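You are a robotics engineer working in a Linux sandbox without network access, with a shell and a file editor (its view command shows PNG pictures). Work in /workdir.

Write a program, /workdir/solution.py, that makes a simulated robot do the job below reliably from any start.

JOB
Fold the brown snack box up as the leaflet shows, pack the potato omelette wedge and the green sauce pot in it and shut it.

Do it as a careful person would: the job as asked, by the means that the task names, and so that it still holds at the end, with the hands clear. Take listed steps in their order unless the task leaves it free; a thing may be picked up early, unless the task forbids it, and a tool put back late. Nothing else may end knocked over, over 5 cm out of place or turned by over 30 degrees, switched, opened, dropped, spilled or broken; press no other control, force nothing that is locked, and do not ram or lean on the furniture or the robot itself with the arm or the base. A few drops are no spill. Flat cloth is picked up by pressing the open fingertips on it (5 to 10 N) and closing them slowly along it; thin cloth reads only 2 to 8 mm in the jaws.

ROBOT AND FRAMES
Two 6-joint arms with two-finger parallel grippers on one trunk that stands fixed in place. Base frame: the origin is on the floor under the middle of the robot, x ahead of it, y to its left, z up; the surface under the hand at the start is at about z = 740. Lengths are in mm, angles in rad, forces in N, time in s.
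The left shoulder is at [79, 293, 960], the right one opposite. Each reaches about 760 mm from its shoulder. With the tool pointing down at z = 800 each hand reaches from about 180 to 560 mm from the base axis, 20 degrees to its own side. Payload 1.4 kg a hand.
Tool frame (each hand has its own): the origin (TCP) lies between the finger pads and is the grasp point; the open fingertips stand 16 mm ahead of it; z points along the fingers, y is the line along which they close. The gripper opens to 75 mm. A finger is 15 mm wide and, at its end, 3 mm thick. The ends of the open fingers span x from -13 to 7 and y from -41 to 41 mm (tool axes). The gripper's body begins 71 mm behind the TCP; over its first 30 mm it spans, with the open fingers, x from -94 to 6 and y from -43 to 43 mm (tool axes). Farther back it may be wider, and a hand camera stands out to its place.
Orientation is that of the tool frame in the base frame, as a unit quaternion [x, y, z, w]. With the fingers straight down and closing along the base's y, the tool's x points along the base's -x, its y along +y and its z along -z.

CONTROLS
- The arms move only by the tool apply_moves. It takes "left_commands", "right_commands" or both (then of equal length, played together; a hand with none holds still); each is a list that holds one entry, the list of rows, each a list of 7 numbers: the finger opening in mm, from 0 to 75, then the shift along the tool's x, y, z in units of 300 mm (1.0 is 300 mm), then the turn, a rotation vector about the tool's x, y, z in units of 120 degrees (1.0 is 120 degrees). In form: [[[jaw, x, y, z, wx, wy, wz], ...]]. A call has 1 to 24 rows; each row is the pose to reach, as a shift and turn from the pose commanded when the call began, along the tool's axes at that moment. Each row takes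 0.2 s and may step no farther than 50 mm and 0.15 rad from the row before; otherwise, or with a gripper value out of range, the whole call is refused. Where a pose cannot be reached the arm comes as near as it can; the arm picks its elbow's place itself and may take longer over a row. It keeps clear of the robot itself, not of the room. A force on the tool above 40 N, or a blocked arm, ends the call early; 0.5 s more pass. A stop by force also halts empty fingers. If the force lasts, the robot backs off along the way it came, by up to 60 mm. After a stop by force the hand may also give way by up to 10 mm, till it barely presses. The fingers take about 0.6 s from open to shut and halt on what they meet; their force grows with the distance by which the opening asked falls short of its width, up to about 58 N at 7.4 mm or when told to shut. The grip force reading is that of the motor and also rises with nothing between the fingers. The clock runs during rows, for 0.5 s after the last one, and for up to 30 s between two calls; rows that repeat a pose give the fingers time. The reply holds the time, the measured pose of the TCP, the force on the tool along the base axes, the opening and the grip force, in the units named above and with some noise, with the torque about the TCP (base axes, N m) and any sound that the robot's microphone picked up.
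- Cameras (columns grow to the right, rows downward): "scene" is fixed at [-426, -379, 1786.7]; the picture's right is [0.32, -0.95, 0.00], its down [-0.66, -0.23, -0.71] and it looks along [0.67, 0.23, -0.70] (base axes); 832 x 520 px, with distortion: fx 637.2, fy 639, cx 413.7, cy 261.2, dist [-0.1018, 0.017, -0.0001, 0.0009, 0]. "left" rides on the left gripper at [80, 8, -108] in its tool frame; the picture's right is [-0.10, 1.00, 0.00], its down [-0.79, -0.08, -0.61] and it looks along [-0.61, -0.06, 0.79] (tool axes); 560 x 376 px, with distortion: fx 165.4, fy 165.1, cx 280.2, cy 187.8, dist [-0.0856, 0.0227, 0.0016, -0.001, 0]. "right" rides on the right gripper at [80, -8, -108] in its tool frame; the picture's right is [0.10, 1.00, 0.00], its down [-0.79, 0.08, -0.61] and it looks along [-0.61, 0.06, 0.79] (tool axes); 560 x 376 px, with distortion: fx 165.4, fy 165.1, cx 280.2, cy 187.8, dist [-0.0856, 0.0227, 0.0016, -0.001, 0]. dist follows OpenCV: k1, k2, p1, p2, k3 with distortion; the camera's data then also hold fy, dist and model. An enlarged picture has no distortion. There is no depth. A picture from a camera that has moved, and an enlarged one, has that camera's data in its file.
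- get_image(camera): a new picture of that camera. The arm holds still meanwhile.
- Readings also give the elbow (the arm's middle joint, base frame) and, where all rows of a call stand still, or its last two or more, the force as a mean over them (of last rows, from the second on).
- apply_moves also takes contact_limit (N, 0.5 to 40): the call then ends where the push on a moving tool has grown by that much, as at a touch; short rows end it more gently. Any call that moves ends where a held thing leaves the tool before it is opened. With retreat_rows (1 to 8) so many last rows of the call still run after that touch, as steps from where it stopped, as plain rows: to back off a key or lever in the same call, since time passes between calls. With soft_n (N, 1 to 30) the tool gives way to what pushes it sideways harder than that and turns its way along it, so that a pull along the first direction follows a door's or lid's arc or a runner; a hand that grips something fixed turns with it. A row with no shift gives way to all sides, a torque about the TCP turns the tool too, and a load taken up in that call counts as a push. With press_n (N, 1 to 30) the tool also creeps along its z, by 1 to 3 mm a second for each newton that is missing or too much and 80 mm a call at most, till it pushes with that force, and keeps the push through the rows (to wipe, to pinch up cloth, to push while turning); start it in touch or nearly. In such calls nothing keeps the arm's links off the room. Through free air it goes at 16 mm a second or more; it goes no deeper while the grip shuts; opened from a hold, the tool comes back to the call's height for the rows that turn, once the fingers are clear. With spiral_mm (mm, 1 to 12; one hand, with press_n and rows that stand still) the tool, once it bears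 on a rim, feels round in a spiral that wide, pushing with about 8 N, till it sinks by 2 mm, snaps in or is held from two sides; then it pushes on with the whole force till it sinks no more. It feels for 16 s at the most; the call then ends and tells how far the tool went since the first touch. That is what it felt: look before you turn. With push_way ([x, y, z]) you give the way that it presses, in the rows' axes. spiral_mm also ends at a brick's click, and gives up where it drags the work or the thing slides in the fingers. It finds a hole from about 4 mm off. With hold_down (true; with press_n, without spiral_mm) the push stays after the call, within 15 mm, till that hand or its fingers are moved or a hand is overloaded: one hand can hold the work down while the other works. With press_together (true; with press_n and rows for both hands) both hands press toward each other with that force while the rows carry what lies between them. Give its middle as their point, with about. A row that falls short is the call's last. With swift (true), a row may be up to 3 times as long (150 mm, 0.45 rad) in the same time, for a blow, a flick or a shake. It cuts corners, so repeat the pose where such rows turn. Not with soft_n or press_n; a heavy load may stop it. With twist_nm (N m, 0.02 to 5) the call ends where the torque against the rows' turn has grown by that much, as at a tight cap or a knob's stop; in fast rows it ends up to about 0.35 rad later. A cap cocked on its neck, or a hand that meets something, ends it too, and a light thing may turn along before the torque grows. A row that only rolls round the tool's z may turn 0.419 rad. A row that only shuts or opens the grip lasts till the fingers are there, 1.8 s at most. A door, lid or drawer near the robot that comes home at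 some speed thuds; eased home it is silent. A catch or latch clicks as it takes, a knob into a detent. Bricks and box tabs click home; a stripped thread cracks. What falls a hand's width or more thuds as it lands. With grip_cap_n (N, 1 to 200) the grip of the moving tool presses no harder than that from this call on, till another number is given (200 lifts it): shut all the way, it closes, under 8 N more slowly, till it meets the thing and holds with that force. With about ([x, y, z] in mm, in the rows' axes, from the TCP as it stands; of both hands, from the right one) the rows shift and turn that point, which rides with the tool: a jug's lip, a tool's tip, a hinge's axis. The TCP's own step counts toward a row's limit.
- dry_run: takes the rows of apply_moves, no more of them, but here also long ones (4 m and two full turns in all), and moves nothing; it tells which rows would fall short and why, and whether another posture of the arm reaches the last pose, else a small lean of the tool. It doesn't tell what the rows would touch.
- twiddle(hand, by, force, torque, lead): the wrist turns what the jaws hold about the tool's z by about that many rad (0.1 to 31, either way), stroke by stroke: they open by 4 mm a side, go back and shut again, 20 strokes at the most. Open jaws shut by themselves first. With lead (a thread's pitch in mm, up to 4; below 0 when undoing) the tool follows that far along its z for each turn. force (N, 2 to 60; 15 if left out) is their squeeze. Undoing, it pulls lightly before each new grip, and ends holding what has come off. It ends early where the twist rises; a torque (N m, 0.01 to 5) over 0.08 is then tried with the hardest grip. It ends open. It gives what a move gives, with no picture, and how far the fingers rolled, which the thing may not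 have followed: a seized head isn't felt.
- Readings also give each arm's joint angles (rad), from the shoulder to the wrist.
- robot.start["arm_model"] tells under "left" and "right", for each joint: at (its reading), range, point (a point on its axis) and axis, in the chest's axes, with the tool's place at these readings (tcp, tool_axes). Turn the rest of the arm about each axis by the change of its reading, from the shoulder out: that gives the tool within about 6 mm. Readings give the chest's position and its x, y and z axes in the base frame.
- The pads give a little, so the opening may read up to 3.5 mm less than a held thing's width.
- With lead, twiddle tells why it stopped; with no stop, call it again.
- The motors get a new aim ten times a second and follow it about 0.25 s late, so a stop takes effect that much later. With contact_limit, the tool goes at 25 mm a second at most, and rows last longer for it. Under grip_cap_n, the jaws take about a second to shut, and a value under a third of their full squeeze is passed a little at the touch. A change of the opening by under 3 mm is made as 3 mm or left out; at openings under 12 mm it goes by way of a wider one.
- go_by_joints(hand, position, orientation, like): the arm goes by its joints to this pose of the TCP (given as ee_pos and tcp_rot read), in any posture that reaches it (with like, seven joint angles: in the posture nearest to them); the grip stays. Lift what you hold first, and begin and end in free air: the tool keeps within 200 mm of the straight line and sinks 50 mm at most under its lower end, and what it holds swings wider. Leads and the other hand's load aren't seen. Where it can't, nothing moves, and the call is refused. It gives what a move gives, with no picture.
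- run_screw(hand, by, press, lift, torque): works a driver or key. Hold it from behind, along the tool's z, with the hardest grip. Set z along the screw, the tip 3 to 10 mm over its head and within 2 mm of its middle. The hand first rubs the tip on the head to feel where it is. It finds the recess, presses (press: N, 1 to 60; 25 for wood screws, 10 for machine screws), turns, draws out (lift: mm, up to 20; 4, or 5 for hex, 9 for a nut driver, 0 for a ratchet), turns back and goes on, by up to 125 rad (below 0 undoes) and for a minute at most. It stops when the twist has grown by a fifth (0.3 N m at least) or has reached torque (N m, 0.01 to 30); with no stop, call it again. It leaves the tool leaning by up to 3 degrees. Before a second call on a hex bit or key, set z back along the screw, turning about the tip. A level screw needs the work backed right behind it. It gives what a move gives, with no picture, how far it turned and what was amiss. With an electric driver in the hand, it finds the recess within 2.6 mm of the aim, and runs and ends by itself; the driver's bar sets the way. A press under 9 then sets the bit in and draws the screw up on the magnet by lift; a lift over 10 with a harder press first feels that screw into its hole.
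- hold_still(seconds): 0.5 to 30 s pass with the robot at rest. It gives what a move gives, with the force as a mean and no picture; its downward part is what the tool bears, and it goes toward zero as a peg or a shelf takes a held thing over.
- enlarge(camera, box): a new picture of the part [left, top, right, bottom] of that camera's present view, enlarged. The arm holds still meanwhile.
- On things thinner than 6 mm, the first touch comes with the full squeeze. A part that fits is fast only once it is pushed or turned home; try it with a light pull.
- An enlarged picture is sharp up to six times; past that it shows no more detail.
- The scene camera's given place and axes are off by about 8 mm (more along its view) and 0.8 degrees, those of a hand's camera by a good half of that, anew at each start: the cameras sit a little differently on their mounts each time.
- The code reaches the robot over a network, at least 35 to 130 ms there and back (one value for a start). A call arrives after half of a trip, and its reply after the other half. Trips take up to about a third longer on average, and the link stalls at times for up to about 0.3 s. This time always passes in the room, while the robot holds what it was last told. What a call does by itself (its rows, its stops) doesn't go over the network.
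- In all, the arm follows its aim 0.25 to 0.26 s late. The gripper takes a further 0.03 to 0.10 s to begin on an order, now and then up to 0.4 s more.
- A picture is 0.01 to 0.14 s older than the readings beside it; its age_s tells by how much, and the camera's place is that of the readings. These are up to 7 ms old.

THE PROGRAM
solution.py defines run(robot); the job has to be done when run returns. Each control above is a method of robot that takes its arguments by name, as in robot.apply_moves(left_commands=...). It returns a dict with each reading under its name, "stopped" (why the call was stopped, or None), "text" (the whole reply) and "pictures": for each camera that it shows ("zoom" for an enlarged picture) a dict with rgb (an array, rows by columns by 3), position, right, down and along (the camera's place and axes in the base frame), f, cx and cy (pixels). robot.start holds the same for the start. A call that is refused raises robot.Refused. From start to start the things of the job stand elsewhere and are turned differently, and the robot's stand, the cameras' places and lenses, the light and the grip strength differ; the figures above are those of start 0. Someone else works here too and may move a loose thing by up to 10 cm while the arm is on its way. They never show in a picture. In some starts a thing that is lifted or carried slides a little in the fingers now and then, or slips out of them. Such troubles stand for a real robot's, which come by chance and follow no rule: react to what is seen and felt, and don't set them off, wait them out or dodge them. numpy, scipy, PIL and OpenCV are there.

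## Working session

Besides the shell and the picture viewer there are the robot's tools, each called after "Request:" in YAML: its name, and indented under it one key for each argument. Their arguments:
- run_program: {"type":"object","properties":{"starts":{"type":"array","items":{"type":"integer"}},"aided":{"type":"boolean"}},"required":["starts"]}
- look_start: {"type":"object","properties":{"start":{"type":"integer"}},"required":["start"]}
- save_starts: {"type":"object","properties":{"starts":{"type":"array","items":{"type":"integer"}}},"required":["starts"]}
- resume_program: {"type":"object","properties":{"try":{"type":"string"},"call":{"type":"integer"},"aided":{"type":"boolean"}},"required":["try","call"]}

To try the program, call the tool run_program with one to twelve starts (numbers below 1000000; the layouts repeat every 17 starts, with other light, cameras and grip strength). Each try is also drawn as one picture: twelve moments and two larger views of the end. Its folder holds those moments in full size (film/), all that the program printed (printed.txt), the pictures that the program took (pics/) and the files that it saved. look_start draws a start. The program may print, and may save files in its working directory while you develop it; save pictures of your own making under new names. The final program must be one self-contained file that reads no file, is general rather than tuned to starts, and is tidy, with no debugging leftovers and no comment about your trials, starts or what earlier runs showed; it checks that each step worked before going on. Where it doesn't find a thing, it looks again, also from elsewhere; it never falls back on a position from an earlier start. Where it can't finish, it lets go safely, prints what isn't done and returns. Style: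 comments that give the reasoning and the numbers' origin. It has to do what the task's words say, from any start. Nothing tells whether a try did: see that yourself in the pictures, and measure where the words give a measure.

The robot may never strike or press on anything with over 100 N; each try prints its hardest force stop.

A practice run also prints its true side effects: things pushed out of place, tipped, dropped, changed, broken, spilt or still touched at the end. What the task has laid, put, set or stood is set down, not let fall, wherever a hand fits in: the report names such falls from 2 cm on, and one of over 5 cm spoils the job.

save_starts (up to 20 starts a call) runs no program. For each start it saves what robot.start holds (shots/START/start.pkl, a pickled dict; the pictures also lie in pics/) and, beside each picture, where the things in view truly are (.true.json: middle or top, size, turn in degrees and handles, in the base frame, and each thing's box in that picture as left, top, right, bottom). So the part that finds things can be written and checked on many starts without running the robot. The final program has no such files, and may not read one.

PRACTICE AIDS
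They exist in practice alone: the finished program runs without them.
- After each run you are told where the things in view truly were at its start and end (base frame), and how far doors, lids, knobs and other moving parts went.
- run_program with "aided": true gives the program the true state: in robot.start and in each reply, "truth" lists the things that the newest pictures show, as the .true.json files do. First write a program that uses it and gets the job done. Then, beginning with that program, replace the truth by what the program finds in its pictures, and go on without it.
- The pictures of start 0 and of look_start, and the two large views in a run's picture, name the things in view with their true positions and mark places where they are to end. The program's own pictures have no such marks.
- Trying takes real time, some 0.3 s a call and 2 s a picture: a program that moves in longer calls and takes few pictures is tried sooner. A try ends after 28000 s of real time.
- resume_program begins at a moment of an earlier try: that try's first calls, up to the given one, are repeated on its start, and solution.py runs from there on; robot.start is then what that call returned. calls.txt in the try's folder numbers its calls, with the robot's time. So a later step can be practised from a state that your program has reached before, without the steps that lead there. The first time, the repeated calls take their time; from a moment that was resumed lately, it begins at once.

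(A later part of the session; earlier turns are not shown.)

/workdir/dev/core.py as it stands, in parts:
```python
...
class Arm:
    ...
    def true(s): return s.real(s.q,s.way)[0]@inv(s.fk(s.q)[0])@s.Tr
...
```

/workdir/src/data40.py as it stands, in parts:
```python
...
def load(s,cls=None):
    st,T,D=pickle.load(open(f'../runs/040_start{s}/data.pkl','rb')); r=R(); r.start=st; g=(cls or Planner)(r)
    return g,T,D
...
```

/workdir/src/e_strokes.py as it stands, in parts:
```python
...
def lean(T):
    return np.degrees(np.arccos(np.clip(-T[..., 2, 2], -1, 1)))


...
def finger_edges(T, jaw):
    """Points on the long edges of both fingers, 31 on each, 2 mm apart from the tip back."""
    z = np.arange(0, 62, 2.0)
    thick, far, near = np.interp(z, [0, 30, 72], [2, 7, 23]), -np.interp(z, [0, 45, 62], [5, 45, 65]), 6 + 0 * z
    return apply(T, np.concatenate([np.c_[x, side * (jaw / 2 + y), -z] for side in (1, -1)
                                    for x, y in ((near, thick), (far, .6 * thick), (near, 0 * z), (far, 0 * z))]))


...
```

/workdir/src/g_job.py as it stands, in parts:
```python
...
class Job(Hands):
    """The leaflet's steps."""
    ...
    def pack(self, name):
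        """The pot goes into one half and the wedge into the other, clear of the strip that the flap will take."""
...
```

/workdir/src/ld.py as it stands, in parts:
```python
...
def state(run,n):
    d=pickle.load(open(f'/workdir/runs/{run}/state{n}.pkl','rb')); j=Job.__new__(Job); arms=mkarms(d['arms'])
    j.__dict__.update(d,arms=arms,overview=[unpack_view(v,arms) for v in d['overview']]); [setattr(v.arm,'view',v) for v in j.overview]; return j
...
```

```bash
cd /workdir/src; sed -n 118,236p b_arm.py
```

```text
        far = ((wrist - shoulder) * out).sum(-1) - 20 - 74 * np.sin(pitch)
        high = wrist[..., 2] - shoulder[2] - 74 * np.cos(pitch)
        span = np.hypot(far, high)
        bend = np.arccos(np.clip((span ** 2 - upper ** 2 - fore ** 2) / (2 * upper * fore), -1, 1))
        lift = np.arctan2(far, high) - np.arctan2(fore * np.sin(bend), upper + fore * np.cos(bend))
        q = np.stack([-self.side * np.arctan2(out[..., 1], out[..., 0]), lift, bend + .24, pitch - lift - bend - .24,
                      np.pi / 2 + self.side * swing, -self.side * roll], -1) - self.errors[:6]
        spare = np.minimum(upper + fore - 6 - span, (np.minimum(q - self.low, self.high - q).min(-1) - .05) * 200)
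        root = shoulder + 20 * out
        elbow = root + upper * (out * np.sin(lift)[..., None] + UP * np.cos(lift)[..., None])
        end = root + out * far[..., None] + UP * high[..., None]
        links = [wrist - 40 * link, wrist - 70 * link, end, (end + wrist) / 2 - 25 * link]
        links += [elbow + (end - elbow) * t for t in (0, .2, .4, .6, .8)]
        return q, spare, apply(foot, np.stack(links, -2))


class Rig:
    """Moves the arms along true poses."""

    def __init__(self, robot):
        self.robot, self.heard = robot, ''
        self.load = None  # while a thing is in the air: the arm, the thing, and the pose in which it was taken
        self.arms = [Arm(name, robot.start) for name in HANDS]

    def other(self, arm):
        return self.arms[arm is self.arms[0]]

    def take(self, reply):
        self.heard += ' '.join(line for line in reply['text'].split('\n') if 'heard' in line)
        for arm in self.arms:
            arm.read(reply)

    def wait(self, seconds):
        self.take(self.robot.hold_still(seconds=seconds))

    def anchor(self, arm):
        """Rows count from the commanded pose, which is not reported; go_by_joints sets it to a known one."""
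        T = arm.command @ inv(TIP)
        vector = rot_vector(T[:3, :3])
        quaternion = [*(unit(vector) * math.sin(norm(vector) / 2)).tolist(), math.cos(norm(vector) / 2)]
        try:
            self.take(self.robot.go_by_joints(hand=arm.name, position=T[:3, 3].tolist(), orientation=quaternion,
                                              like=np.insert(arm.q, 2, 0).tolist()))
        except self.robot.Refused:
            return
        arm.anchored = True

    def go(self, arm, path, **options):
        self.go_together({arm: path}, **options)

    def go_together(self, paths, step=20, twist=.1, hold=1, **options):
        """Follow paths of equal length. A waypoint is a pose, or (pose, jaw) or (pose, jaw, push).

        A row takes 0.2 s, so step (mm) and twist (rad) set the speed; hold repeats the last row.
        """
        rows, before = {arm: [] for arm in paths}, {arm: (arm.aim, arm.q_aim, arm.push) for arm in paths}
        for waypoints in zip(*paths.values()):
            waypoints = [w if isinstance(w, tuple) else (w,) for w in waypoints]
            longest = np.max([distance(arm.aim, w[0]) for arm, w in zip(paths, waypoints)], 0)
            count = max(1, math.ceil((longest / [step, twist]).max() - .01))
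            for arm, w in zip(paths, waypoints):
                jaw = w[1] if len(w) > 1 else arm.jaw
                push = w[2] if len(w) > 2 else np.zeros(3)
                for part in np.arange(1, count + 1) / count:
                    q, miss = arm.joints_near(between(arm.aim, w[0], part), arm.q_aim)
                    if miss > 25:
                        for own, state in before.items():
                            own.aim, own.q_aim, own.push = state
                        raise Setback(f'the {arm.name} hand cannot reach its way')
                    arm.way, arm.q_aim = np.clip(arm.way + (q - arm.q_aim) / .002, -1, 1), q
                    command = arm.command_for(q, arm.push + (push - arm.push) * part)
                    rows[arm].append((command, arm.jaw + (jaw - arm.jaw) * part))
                arm.aim, arm.jaw, arm.push = w[0], jaw, push
        self.play(rows, hold, options)

    def play(self, rows, hold, options):
        """Cut the rows to the robot's limits (50 mm and 0.15 rad a row, 24 rows a call) and send them."""
        short, last = {arm: [] for arm in rows}, {arm: arm.command for arm in rows}
        for row in zip(*rows.values()):
            longest = np.max([distance(last[arm] @ inv(TIP), T @ inv(TIP)) for arm, (T, _) in zip(rows, row)], 0)
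            count = max(1, math.ceil((longest / [46, .14]).max()))
            for arm, (T, jaw) in zip(rows, row):
                short[arm] += [(between(last[arm], T, (i + 1) / count), jaw) for i in range(count)]
                last[arm] = T
        for own in short.values():
            own += own[-1:] * hold
        size = math.ceil(len(own) / math.ceil(len(own) / 24))
        for first in range(0, len(own), size):
            stop = self.send({arm: own[first:first + size] for arm, own in short.items()}, options)
            if 'left the tool' in stop and not self.load:
                # That was only card sliding between the fingers. Both arms' commands were reset, so both go on.
                done = first + int(re.search(r'row (\d+)', stop)[1]) - 1
                rest = {arm: short.get(arm, [(arm.command, arm.jaw)] * len(own))[done:] for arm in self.arms}
                for arm in self.arms:
                    arm.command, arm.anchored = arm.reading, False
                return self.play(rest, 0, options)
            if stop:
                self.load = None if 'left the tool' in stop else self.load
                # A stop sets both arms' commands to where they are; a pose out of reach only that of the arm concerned.
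                for arm in rows if stop.startswith(('out of reach', 'refused')) else self.arms:
                    arm.restart()
                raise Setback(f'a move fell short ({stop})')

    def send(self, rows, options):
        """One call; gives the reason if it was cut short."""
        commands = {}
        for arm, own in rows.items():
            moves = [(TIP @ inv(arm.command) @ T @ inv(TIP), jaw) for T, jaw in own]
            commands[arm.name + '_commands'] = [[
                np.r_[np.clip(jaw, 0, 75), D[:3, 3] / 300, rot_vector(D[:3, :3]) / rad(120)].tolist()
                for D, jaw in moves]]
        try:
            reply = self.robot.apply_moves(**commands, **options)
        except self.robot.Refused as why:
            return f'refused: {why}'
        self.take(reply)
        for arm, own in rows.items():
            arm.command = own[-1][0]
        return (reply['stopped'] or '').split(';')[0] or 'out of reach' * ('out of reach' in reply['text'])
```

```bash
cd /workdir; grep -h -o 'lid=-[0-9]*' runs/*/log.txt | sort | uniq -c; grep '^==' runs/060_start50/log.txt | sed 's/| .*true/|/' | tail -8 | cut -c1-150; python - <<'E'
import json,glob
d=json.load(open(glob.glob('shots/0/pics/*scene*.true.json')[0]))
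for t in (d if isinstance(d,list) else d['things']):
    if 'lid' in t['name'] or 'back' in t['name']: print(t)
E
for s in 34 36 39 40 42 46 47 50; do echo $s $(grep -E '^== .*(raise_lid|pack|lower_lid)' runs/060_start$s/log.txt | awk '{print $2":"$4 substr($5,1,1)}'); done
```

```text
      1 lid=-0
      2 lid=-1
      7 lid=-2
== 200 t492 fold_ear ear+ | wall+=91 wall-=91 ear+=-12 ear-=-15 inner=15
== 218 t537 fold_ear ear- | wall+=88 wall-=91 ear+=93 ear-=-15 inner=15
== 238 t590 fold_front | wall+=88 wall-=88 ear+=93 ear-=97 inner=15
== 276 t676 lift flap | wall+=90 wall-=90 ear+=90 ear-=90 front=90 top=90 inner=89
== 287 t708 lift flap | wall+=90 wall-=90 ear+=90 ear-=90 front=90 top=90 inner=89 flap=7
== 297 t740 fold flap | wall+=90 wall-=90 ear+=90 ear-=90 front=90 top=90 inner=89 flap=19
== 315 t790 raise_lid | wall+=90 wall-=90 ear+=90 ear-=90 front=90 top=90 inner=90 flap=103
== 368 t908 raise_lid | wall+=90 wall-=90 ear+=90 ear-=90 front=90 top=87 inner=92 back=61 lid=64 flap=95
{'name': 'brown snack box lid', 'centre': [288.0, -156.0, 741.0], 'moves': 'turns', 'axis': [-0.76, 0.65, 0.0], 'pivot': [327.0, -111.0, 741.0], 'now': 0.0, 'shut_open': [90.0, 0.0], 'box': [369, 327, 438, 387]}
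{'name': 'brown snack box back wall', 'centre': [347.0, -88.0, 741.0], 'moves': 'turns', 'axis': [-0.76, 0.65, 0.0], 'pivot': [367.0, -64.0, 741.0], 'now': -0.0, 'shut_open': [90.0, 0.0], 'box': [354, 307, 436, 359]}
{'name': 'brown snack box lid flap', 'centre': [233.0, -220.0, 741.0], 'handles': [[220.0, -235.0, 741.0]], 'moves': 'turns', 'axis': [-0.76, 0.65, 0.0], 'pivot': [250.0, -200.0, 741.0], 'now': 0.0, 'shut_open': [90.0, 0.0], 'box': [425, 384, 433, 390]}
34 314:raise_lid| 349:packp 369:packp 385:packw 409:packw 425:lower_lid|
36 347:raise_lid| 385:packp 403:packw 423:lower_lid|
39 295:raise_lid| 330:packp 347:packw 370:packw 397:packw 413:lower_lid|
40 308:raise_lid| 344:packp 362:packw 386:packw 400:packw 418:lower_lid|
42 341:raise_lid| 386:packp 406:packp 422:packw 438:lower_lid|
46 296:raise_lid| 341:packp 361:packp 378:packw 405:packw 422:lower_lid|
47 320:raise_lid| 366:packp 384:packw 405:packw 421:lower_lid|
50 315:raise_lid| 368:raise_lid|
```

```bash
cd /workdir; ./lg 060_start50 315 380 190; echo; ./lg 060_start40 308 344 170
```

```text
 315 see ['flap'] 2 368/389 [391.8 -55.7 -19 ] [397 -56 -19] 
== 315 t790 raise_lid | wall+=91 wall-=91 ear+=90 ear-=90 front=92 top=88 inner=92 flap=104
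 317 see [] 1 205/229 [392.4 -54 -19.3] [397 -56 -19] 
 318 grip_wall r [-36 59 34] err [-1 -1 -3] jaw 6 | inner=91 [398 -54 -19]
 319 tow r [4 32 34] err [0 -0 -3] jaw 6 | [426 -93 -20]
 320 let_go r [-36 59 34] err [0 -0 -3] jaw 30 | top=89 [426 -93 -20]
 321 withdraw r [-7 52 111] err [-0 -1 -0] jaw 30 | [426 -93 -20]
 322 see [] 1 202/215 [421.5 -91.6 -20 ] [426 -93 -20] 
 plan left room 7 cpu 13 z[0.7 -0 -0.7]x[-0.7 0 -0.7] z[0 -0.2 -1 ]x[-1 0 0] z[0 0.6 -0.8]x[-0 -0.8 -0.6] z[0 0.2 -1 ]x[-0.5 -0.8 -0.2]
 325 see [] 1 136/213 [420.3 -93.3 -19.7] [426 -93 -20] 
 326 grip_wall l [-37 59 35] err [-2 -0 -2] jaw 6 | inner=92 [426 -93 -20]
 327 raise_lid l [-38 59 34] err [-3 -0 -3] jaw 6 | [426 -94 -20]
 329 see [] 1 178/196 [421.4 -93.6 -19.6] [426 -93 -20] 
 330 raise_lid r [-2 -235 28] err [-2 -1 -3] jaw 8 | [426 -93 -20]
 331 raise_lid r [-0 -213 99] err [-0 -1 -1] jaw 2 | back=18 lid=6 flap=93 [426 -94 -19 t1]
 332 raise_lid r [1 -203 123] err [1 -0 -0] jaw 30 | back=14 flap=95 [426 -94 -19]
 337 see ['back', 'lid', 'flap'] 2 238/341 [420.5 -93.9 -19.1] [426 -94 -19] 
 340 see [] 1 130/169 [422.5 -92.9 -19.3] [426 -94 -19] 
 342 raise_lid r [-0 -53 104] err [-0 -3 1] jaw 0 | back=61 lid=64 [432 -86 -17]
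 343 raise_lid r [-0 -101 121] err [-0 -1 -1] jaw 0 | [432 -86 -17]
 348 see ['back', 'lid', 'flap'] 2 252/397 [426.8 -88 -17.5] [432 -87 -17] {'flap': '120/95'} 
 RECOVER
 349 let_go l [-39 57 35] err [-2 3 -2] jaw 22 | top=87 [432 -87 -17]
 350 withdraw l [-10 63 109] err [-1 0 -2] jaw 22 | [432 -87 -17]
 351 let_go r [-138 -133 160] err [-0 2 2] jaw 16 | [432 -87 -17]
 352 withdraw r [-109 -126 229] err [0 0 -2] jaw 16 | [432 -87 -17]
 368 see [] 6 1182/1301 [427.8 -88.2 -17.2] [432 -87 -17] {'flap': '99/95'} 
 368 wedge 0.48 [520 240 48] (array([522., 239., 752]), 42)
 368 pot 0.65 [640 100 0] (array([644., 100., 752]), -161)
== 368 t908 raise_lid | wall+=92 wall-=91 ear+=89 ear-=90 front=92 top=88 inner=92 back=62 lid=64 flap=99
Traceback (most recent call last):
 File "solution.py", line 2297, in run
 try: finish(job)
 ~~~~~~^^^^^
 File "solution.py", line 2218, in finish
 job.work()
 ~~~~~~~~^^
 File "solution.py", line 2201, in work
 step(*arguments)
 ~~~~^^^^^^^^^^^^
 File "solution.py", line 1982, in raise_lid
 plan = self.arrange([(wall_handles('front', self.angles, up, leaning, side=side),
 File "solution.py", line 2284, in arrange
 t=time.process_time(); p=super().arrange(*d); log(f' plan {p.arm.name} room {p.room:.0f} cpu {time.process_time()-t:.0f}',*[f'z{P[1,:3,2]}x{P[1,:3,0]}' for P in p.paths]); return p
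 ~~~~~~~~~~~~~~~^^^^
 File "solution.py", line 1562, in arrange
 goal, _ = self.placement(demands, content=moves > 0 or not self.handles())
 ~~~~~~~~~~~~^^
 File "solution.py", line 1587, in handles
 return [name for name in ('wall+', 'wall-') if 75 < self.angles[name] < 110] + ['front'] * self.latched
 ~~~~~~~~~~^~~~~~~~~~~~~~
TypeError: can't multiply sequence by non-int of type 'numpy.bool'


 308 see ['flap'] 2 323/388 [398.1 -60.1 -20.2] [406 -63 -20] {'top': '88/93', 'inner': '92/87'} 
== 308 t742 raise_lid | wall+=92 wall-=91 ear+=90 ear-=90 front=91 top=88 inner=92 flap=103
 plan left room 5 cpu 13 z[0.7 -0 -0.7]x[-0.7 0 -0.7] z[0 -0.2 -1 ]x[-1 0 0] z[0 0.6 -0.8]x[-0.9 0.4 0.3] z[-0.2 0.4 -0.9]x[-0.9 -0.5 -0 ]
 311 see [] 1 145/209 [397.5 -60.8 -20.1] [406 -63 -20] {'top': '88/93', 'inner': '92/87'} 
 312 grip_wall l [-39 59 34] err [-4 -0 -3] jaw 6 | [406 -62 -20]
 313 raise_lid l [-39 60 33] err [-4 1 -4] jaw 6 | [406 -62 -20]
 315 see [] 1 152/167 [396.8 -60.7 -20.2] [406 -62 -20] {'top': '88/93', 'inner': '92/87'} 
 316 raise_lid r [-5 -234 29] err [-5 -0 -3] jaw 2 | [405 -63 -20]
 317 raise_lid r [-3 -212 98] err [-3 -1 -1] jaw 2 | lid=5 back=19 flap=92 [406 -63 -20 t1]
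 318 raise_lid r [-1 -204 123] err [-1 -0 -1] jaw 30 | back=15 flap=94 [406 -63 -20]
 322 see ['back', 'lid', 'flap'] 2 382/422 [398 -60.4 -20.5] [405 -63 -20] {'top': '88/93', 'inner': '92/87'} 
 324 see [] 1 223/233 [398.1 -59.6 -19.9] [405 -63 -20] {'top': '88/93', 'inner': '92/87'} 
 326 raise_lid r [-2 -53 100] err [-2 -4 -2] jaw 0 | lid=12 back=90 [409 -58 -18]
 327 raise_lid r [-2 -101 121] err [-2 -1 -1] jaw 0 | [409 -58 -18]
 331 see ['back', 'lid', 'flap'] 2 210/267 [400.7 -54.5 -19.4] [409 -58 -18] {'top': '88/93', 'inner': '92/87'} 
 334 see [] 1 51/80 [401.6 -54.7 -19.6] [409 -58 -19] {'top': '88/93', 'inner': '92/87'} 
 335 raise_lid r [29 -60 151] err [-1 1 -1] jaw 0 | lid=8 back=63 flap=99 [409 -58 -19]
 337 raise_lid r [30 2 210] err [-0 -0 0] jaw 0 | [409 -58 -19]
 338 let_go l [-39 55 33] err [-3 2 -4] jaw 30 | inner=87 [408 -60 -19]
 339 withdraw l [-66 59 108] err [-0 1 -3] jaw 30 | [408 -60 -19]
 344 see ['back', 'lid', 'flap'] 2 423/525 [401.3 -58.3 -19.2] [408 -60 -19] {'front': '94/90', 'top': '88/92', 'inner': '92/87'} 
== 344 t843 pack pot | wall+=92 wall-=90 ear+=90 ear-=91 front=94 top=88 inner=92 back=61 lid=11 flap=100
```

```bash
cd /workdir; ./lg 060_start39 347 413 150 | grep -v ' see '; echo; ./lg 060_start46 378 422 150 | grep -v ' see '; for s in 34 36 40 42 47; do grep -A14 '^== .*pack wedge' runs/060_start$s/log.txt | grep -E 'take_up|!' | tail -3 | sed 's/  */ /g' | cut -c1-90; echo; done
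```

```text
 347 pot 0.82 [356.3 -58.5 0 ] (array([354., -61., 754]), 130)
== 347 t863 pack wedge | wall+=93 wall-=89 ear+=90 ear-=91 front=95 top=88 inner=92 back=60 lid=10 flap=98
 350 wedge 0.79 [701.5 -64 -150 ] (array([709., -64., 752]), -150)
 352 rake r [250 87 61] err [-2 -3 -7] jaw 0 | [392 -65 -21]
 353 wedge 0.81 [635.5 -52.1 -150 ] (array([642., -52., 752]), -150)
 RECOVER
 354 let_go r [249 85 60] err [-2 -4 -8] jaw 16 | [392 -65 -21]
 355 withdraw r [273 69 138] err [-1 -1 -5] jaw 16 | [392 -65 -21]
 370 wedge 0.63 [632 -52 -147] (array([642., -52., 752]), -150)
== 370 t905 pack wedge | wall+=93 wall-=89 ear+=90 ear-=91 front=95 top=88 inner=92 back=60 lid=10 flap=98
 372 wedge 0.86 [635 -52 -150] (array([642., -52., 752]), -150)
 373 take_up r [222 97 44] err [-2 -0 2] jaw 65 | [392 -65 -21]
 374 wedge 0.82 [633.5 -53.5 -147 ] (array([642., -52., 752]), -150)
 375 take_up r [223 94 9] err [0 -2 1] jaw 65 | [392 -65 -21]
 376 take_up r [223 93 8] err [-0 -2 -0] jaw 49 | [392 -65 -21]
 377 take_up r [223 93 8] err [0 -2 -0] jaw 46 | [392 -65 -21]
 ! 378 stopped in row 11 (right hand): the held thing left the tool; the commanded pose is now the measured one
 RECOVER
 379 let_go r [223 91 103] err [1 -1 0] jaw 35 | [392 -65 -21]
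 380 withdraw r [218 59 171] err [-0 -3 -5] jaw 35 | [392 -65 -21]
 397 wedge 0.65 [576 -40 147] (array([584., -48., 752]), 144)
== 397 t948 pack wedge | wall+=93 wall-=89 ear+=90 ear-=91 front=94 top=88 inner=92 back=60 lid=10 flap=98
 399 wedge 0.82 [577.5 -37 144 ] (array([584., -48., 752]), 144)
 400 take_up l [165 87 42] err [-1 2 -0] jaw 65 | [392 -65 -21]
 401 wedge 0.84 [576 -34 144] (array([584., -48., 752]), 144)
 402 take_up l [163 88 8] err [-0 2 1] jaw 65 | [392 -65 -21]
 403 take_up l [162 88 7] err [-1 2 -1] jaw 49 | [392 -65 -21]
 404 take_up l [163 88 7] err [-0 1 -1] jaw 42 | [392 -65 -21]
 405 take_up l [160 88 99] err [-4 2 -9] jaw 42 | [392 -65 -21]
 408 set_down l [28 1 28] err [-3 2 -2] jaw 42 | [392 -65 -21]
 409 set_down l [30 -0 9] err [-2 1 0] jaw 42 | [392 -65 -21]
 410 release_load l [29 -0 8] err [-3 1 -0] jaw 52 | [392 -65 -21]
 411 release_load l [33 -1 107] err [1 1 -1] jaw 52 | [392 -65 -21]
 413 wedge 0.77 [428 -65.8 -174 ] (array([434., -69., 754]), -176)
== 413 t981 lower_lid | wall+=93 wall-=89 ear+=90 ear-=91 front=95 top=88 inner=92 back=60 lid=10 flap=98
Traceback (most recent call last):
 File "solution.py", line 2297, in run
 try: finish(job)
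 ~~~~~~^^^^^
 File "solution.py", line 2218, in finish
 job.work()
 ~~~~~~~~^^
 File "solution.py", line 2201, in work
 step(*arguments)
 ~~~~^^^^^^^^^^^^
 File "solution.py", line 2064, in lower_lid
 plan = self.arrange(*self.shutting(self.angles))
 File "solution.py", line 2284, in arrange
 t=time.process_time(); p=super().arrange(*d); log(f' plan {p.arm.name} room {p.room:.0f} cpu {time.process_time()-t:.0f}',*[f'z{P[1,:3,2]}x{P[1,:3,0]
 ~~~~~~~~~~~~~~~^^^^
 File "solution.py", line 1562, in arrange
 goal, _ = self.placement(demands, content=moves > 0 or not self.handles())
 ~~~~~~~~~~~~^^
 File "solution.py", line 1587, in handles
 return [name for name in ('wall+', 'wall-') if 75 < self.angles[name] < 110] + ['front'] * self.latched
 ~~~~~~~~~~^~~~~~~~~~~~~~
TypeError: can't multiply sequence by non-int of type 'numpy.bool'


 378 pot 0.82 [390.6 -45.5 0 ] (array([392., -45., 754]), -69)
== 378 t907 pack wedge | wall+=92 wall-=91 ear+=89 ear-=89 front=93 top=88 inner=92 back=61 lid=12 flap=101
 380 wedge 0.85 [601.5 32 180 ] (array([612., 33., 752]), 178)
 381 take_up l [143 139 43] err [-1 0 2] jaw 65 | flap=85 [423 -57 -19]
 382 wedge 0.87 [601.5 33.5 180 ] (array([612., 33., 752]), 178)
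 383 take_up l [144 142 8] err [0 1 1] jaw 65 | [423 -57 -19]
 384 take_up l [144 141 8] err [1 1 1] jaw 49 | [423 -57 -19]
 385 take_up l [145 141 7] err [1 1 0] jaw 44 | [423 -57 -19]
 ! 386 stopped in row 6 (left hand): the held thing left the tool; the commanded pose is now the measured one
 RECOVER
 387 let_go l [145 142 60] err [1 1 4] jaw 42 | [423 -57 -19]
 388 withdraw l [89 153 110] err [1 2 -2] jaw 42 | [423 -57 -19]
 405 wedge 0.65 [592 44 165] (array([604., 42., 752]), 162)
== 405 t947 pack wedge | wall+=92 wall-=91 ear+=89 ear-=90 front=93 top=88 inner=92 back=61 lid=12 flap=101
 407 wedge 0.84 [595 44 162] (array([604., 42., 752]), 162)
 408 take_up l [132 152 40] err [-1 2 -1] jaw 65 | [423 -57 -19]
 409 wedge 0.86 [593.5 45.5 162 ] (array([604., 42., 752]), 162)
 410 take_up l [129 153 7] err [-2 1 0] jaw 65 | [423 -57 -19]
 411 take_up l [129 152 7] err [-2 1 0] jaw 49 | [423 -57 -19]
 412 take_up l [129 152 7] err [-2 1 0] jaw 42 | [423 -57 -19]
 413 take_up l [127 153 98] err [-4 2 -9] jaw 42 | [423 -57 -19]
 416 set_down l [30 -17 23] err [-6 2 -6] jaw 42 | [423 -57 -19]
 417 set_down l [33 -19 9] err [-3 -0 1] jaw 42 | [423 -57 -19]
 418 release_load l [33 -19 6] err [-3 -0 -2] jaw 52 | [423 -57 -19]
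 419 release_load l [37 -17 106] err [1 1 -2] jaw 52 | [423 -57 -19]
 422 wedge 0.68 [452.6 -85 111 ] (array([456., -93., 754]), 111)
== 422 t983 lower_lid | wall+=92 wall-=91 ear+=89 ear-=89 front=93 top=88 inner=92 back=61 lid=12 flap=101
Traceback (most recent call last):
 File "solution.py", line 2297, in run
 try: finish(job)
 ~~~~~~^^^^^
 File "solution.py", line 2218, in finish
 job.work()
 ~~~~~~~~^^
 File "solution.py", line 2201, in work
 step(*arguments)
 ~~~~^^^^^^^^^^^^
 File "solution.py", line 2064, in lower_lid
 plan = self.arrange(*self.shutting(self.angles))
 File "solution.py", line 2284, in arrange
 t=time.process_time(); p=super().arrange(*d); log(f' plan {p.arm.name} room {p.room:.0f} cpu {time.process_time()-t:.0f}',*[f'z{P[1,:3,2]}x{P[1,:3,0]
 ~~~~~~~~~~~~~~~^^^^
 File "solution.py", line 1562, in arrange
 goal, _ = self.placement(demands, content=moves > 0 or not self.handles())
 ~~~~~~~~~~~~^^
 File "solution.py", line 1587, in handles
 return [name for name in ('wall+', 'wall-') if 75 < self.angles[name] < 110] + ['front'] * self.latched
 ~~~~~~~~~~^~~~~~~~~~~~~~
TypeError: can't multiply sequence by non-int of type 'numpy.bool'

 415 take_up l [177. 209. 9.] err [-1. 0. 1.] jaw 48 | [401 -65 -20 t0]
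 416 take_up l [177. 209. 9.] err [-1. 0. 1.] jaw 44 | [401 -65 -20 t0]
 417 take_up l [175. 210. 99.] err [-3. 1. -9.] jaw 44 | [401 -65 -20 t0]

 411 take_up l [ 91. 244. 8.] err [-2. -0. 0.] jaw 50 | [444 -86 -7 t0]
 412 take_up l [ 92. 244. 8.] err [-1. -0. 0.] jaw 44 | [444 -86 -7 t0]
 413 take_up l [ 89. 246. 101.] err [-3. 2. -6.] jaw 44 | [444 -86 -7 t0]

 406 take_up l [ 56. 170. 5.] err [-1. -1. -1.] jaw 48 | [414 -59 -14 t0]
 407 take_up l [ 55. 169. 5.] err [-2. -2. -1.] jaw 42 | [414 -59 -14 t0]
 408 take_up l [ 55. 172. 101.] err [-2. 2. -5.] jaw 42 | [414 -59 -14 t0]

 428 take_up l [ 36. 276. 5.] err [-2. 1. -1.] jaw 49 | [417 -97 -19 t0]
 429 take_up l [ 37. 276. 5.] err [-2. 1. -1.] jaw 42 | [417 -97 -19 t0]
 430 take_up l [ 36. 276. 101.] err [-2. 0. -5.] jaw 42 | [417 -97 -19 t0]

 411 take_up l [ 75. 309. 4.] err [-3. -1. -2.] jaw 49 | [428 -27 -19 t0]
 412 take_up l [ 76. 309. 4.] err [-3. -0. -2.] jaw 40 | [428 -27 -19 t0]
 413 take_up l [ 76. 310. 99.] err [-3. 0. -7.] jaw 40 | [428 -27 -19 t0]
```

```bash
cd /workdir/src; ls ../runs/060_start39 | grep -v state | head; cat > t.py <<'E'
from ld import *
class Stop(Exception): pass
def tu(s,arm,name,grip,h):
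    X=finger_edges(grip,0); m=X[:,2]<24; 
    print('   ',arm.name,'lean %.0f'%lean(grip),'close',grip[:3,1].round(2).tolist(),'z',grip[:3,2].round(2).tolist(),'cam',grip[:3,0].round(2).tolist(),'contact',X[m][X[m][:,0].argmax()]); raise Stop
Job.take_up=tu; Job.go_home=lambda s,a:None
for run,n,res in (('39',370,'slip46'),('39',397,42),('46',378,'slip44'),('46',405,42),('34',409,44),('36',403,44),('40',400,42),('42',422,42),('47',405,40)):
    j=state('060_start'+run,n); print(run,res,end='')
    try: j.pack('wedge')
    except Stop: pass
E
OMP_NUM_THREADS=1 python t.py
```

```text
calls.txt
film
film.png
log.txt
pics
printed.txt
rec.pkl
solution.py
39 slip46    right lean 44 close [0.0, -1.0, 0.0] z [-0.69, 0.0, -0.72] cam [0.72, 0.0, -0.69] contact [18.8 -6.7 23.8]
39 42    left lean 44 close [-0.26, -0.97, 0.0] z [-0.67, 0.18, -0.72] cam [0.69, -0.19, -0.69] contact [19.9  1.6 23.8]
46 slip44    left lean 36 close [-0.26, -0.97, 0.0] z [-0.57, 0.15, -0.81] cam [0.78, -0.21, -0.59] contact [15.8  2.  23.1]
46 42    left lean 36 close [-0.26, -0.97, 0.0] z [-0.57, 0.15, -0.81] cam [0.78, -0.21, -0.59] contact [15.8  2.  23.1]
34 44    left lean 44 close [-0.26, -0.97, 0.0] z [-0.67, 0.18, -0.72] cam [0.69, -0.19, -0.69] contact [19.9  1.6 23.8]
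36 44    left lean 44 close [0.26, -0.97, 0.0] z [-0.67, -0.18, -0.72] cam [0.69, 0.19, -0.69] contact [19.9 -1.6 23.8]
40 42    left lean 15 close [-0.26, 0.97, 0.0] z [0.25, 0.07, -0.97] cam [-0.93, -0.25, -0.26] contact [15.4  1.4 23.5]
42 42    left lean 28 close [0.26, -0.97, 0.0] z [-0.45, -0.12, -0.88] cam [0.85, 0.23, -0.47] contact [13.3 -2.3 23.2]
47 40    left lean 28 close [0.26, 0.97, 0.0] z [0.45, -0.12, -0.88] cam [-0.85, 0.23, -0.47] contact [11.2 -0.7 21.9]
```

```bash
cd /workdir/src; cat ed.py; grep -n "def find_thing" -A42 d_eyes.py | head -70; grep -n "def scan" -A22 d_eyes.py
```

```text
def ed(f,*pairs):
    s=open('/workdir/src/'+f).read()
    for a,b in zip(pairs[::2],pairs[1::2]):
        assert s.count(a)==1,(s.count(a),a)
        s=s.replace(a,b)
    open('/workdir/src/'+f,'w').write(s)
def cut(f,start,end,new):
    s=open('/workdir/src/'+f).read(); assert s.count(start)==1,start; i=s.index(start); j=s.index(end,i) if end else len(s)
    open('/workdir/src/'+f,'w').write(s[:i]+new+s[j:])
366:    def find_thing(self, name, views, middle, reach, base=0):
367-        """Look for the pot by its green label or for the wedge; base is the height that it stands on."""
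368-        gauge, yaws, size = (by_colour(like_pot), [0], .8) if name == 'pot' else (self.wedge_gauge, range(0, 360, 3), .95)
369-        cell = 4 if reach > 150 else 1.5
370-        pattern = outline_pattern([FOOTPRINT[name] * size], base + HEIGHT[name], 8, cell)
371-        place, score = match(views, gauge, pattern, middle, reach, cell, yaws)
372-        self.things.pop(name, None)
373-        if score > FOUND:
374-            self.things[name] = shift(place, base * UP)
375-        return score
376-
377-    def follow(self, views, shifted=1):
378-        """Fit the box to new pictures; if its edges are not where they were, search around for it."""
379-        views = sorted(views, key=lambda view: -len(silhouette(view, self.box, self.angles)[0]))
380-        self.doubt(BOX_PART, np.multiply([2, 2, .5], shifted))
381-        before = self.state(), self.spread
382-        agree, sought = np.sum([self.fit(view) for view in views], 0)
383-        if agree < .75 * sought:
384-            first = self.state(), self.spread
385-            self.set_state(before[0])
386-            self.spread = before[1].copy()
387-            self.doubt(BOX_PART, [15, 15, 5])
388-            x, y, yaw = flat(self.box)
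389-            self.box = match(views, by_colour(like_card), box_pattern(self.angles), (x, y), 130, 8, yaw + np.arange(-40, 41, 5))[0]
390-            second = np.sum([self.fit(view, (22, 14, 8, 4, 3)) for view in views], 0)
391-            if second[0] > max(1.15 * agree + 5, .5 * second[1]):
392-                return second
393-            # A fit that most edges gainsay would only spoil what is known of the arms.
394-            x, self.spread = first if agree > .35 * sought else before
395-            self.set_state(x)
396-        return agree, sought
397-
398-    def scan(self, views, name, low, high):
399-        """Try a crease at all angles in a range, and keep the one whose outline is best borne out."""
400-        def support(angle):
401-            total = 0
402-            for view in views:
403-                _, _, pixels, normals = silhouette(view, self.box, {**self.angles, name: angle})
404-                if len(pixels):
405-                    offsets, found = find_edges(view, pixels, normals, 5)
406-                    total += (found * 1.6 / (1 + (offsets / 3) ** 2) - .6).sum()
407-            return total - .02 * abs(angle - self.angles[name])
408-
398:    def scan(self, views, name, low, high):
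399-        """Try a crease at all angles in a range, and keep the one whose outline is best borne out."""
400-        def support(angle):
401-            total = 0
402-            for view in views:
403-                _, _, pixels, normals = silhouette(view, self.box, {**self.angles, name: angle})
404-                if len(pixels):
405-                    offsets, found = find_edges(view, pixels, normals, 5)
406-                    total += (found * 1.6 / (1 + (offsets / 3) ** 2) - .6).sum()
407-            return total - .02 * abs(angle - self.angles[name])
408-
409-        self.angles[name] = max(np.arange(low, high + 1, 4.0), key=support)
```

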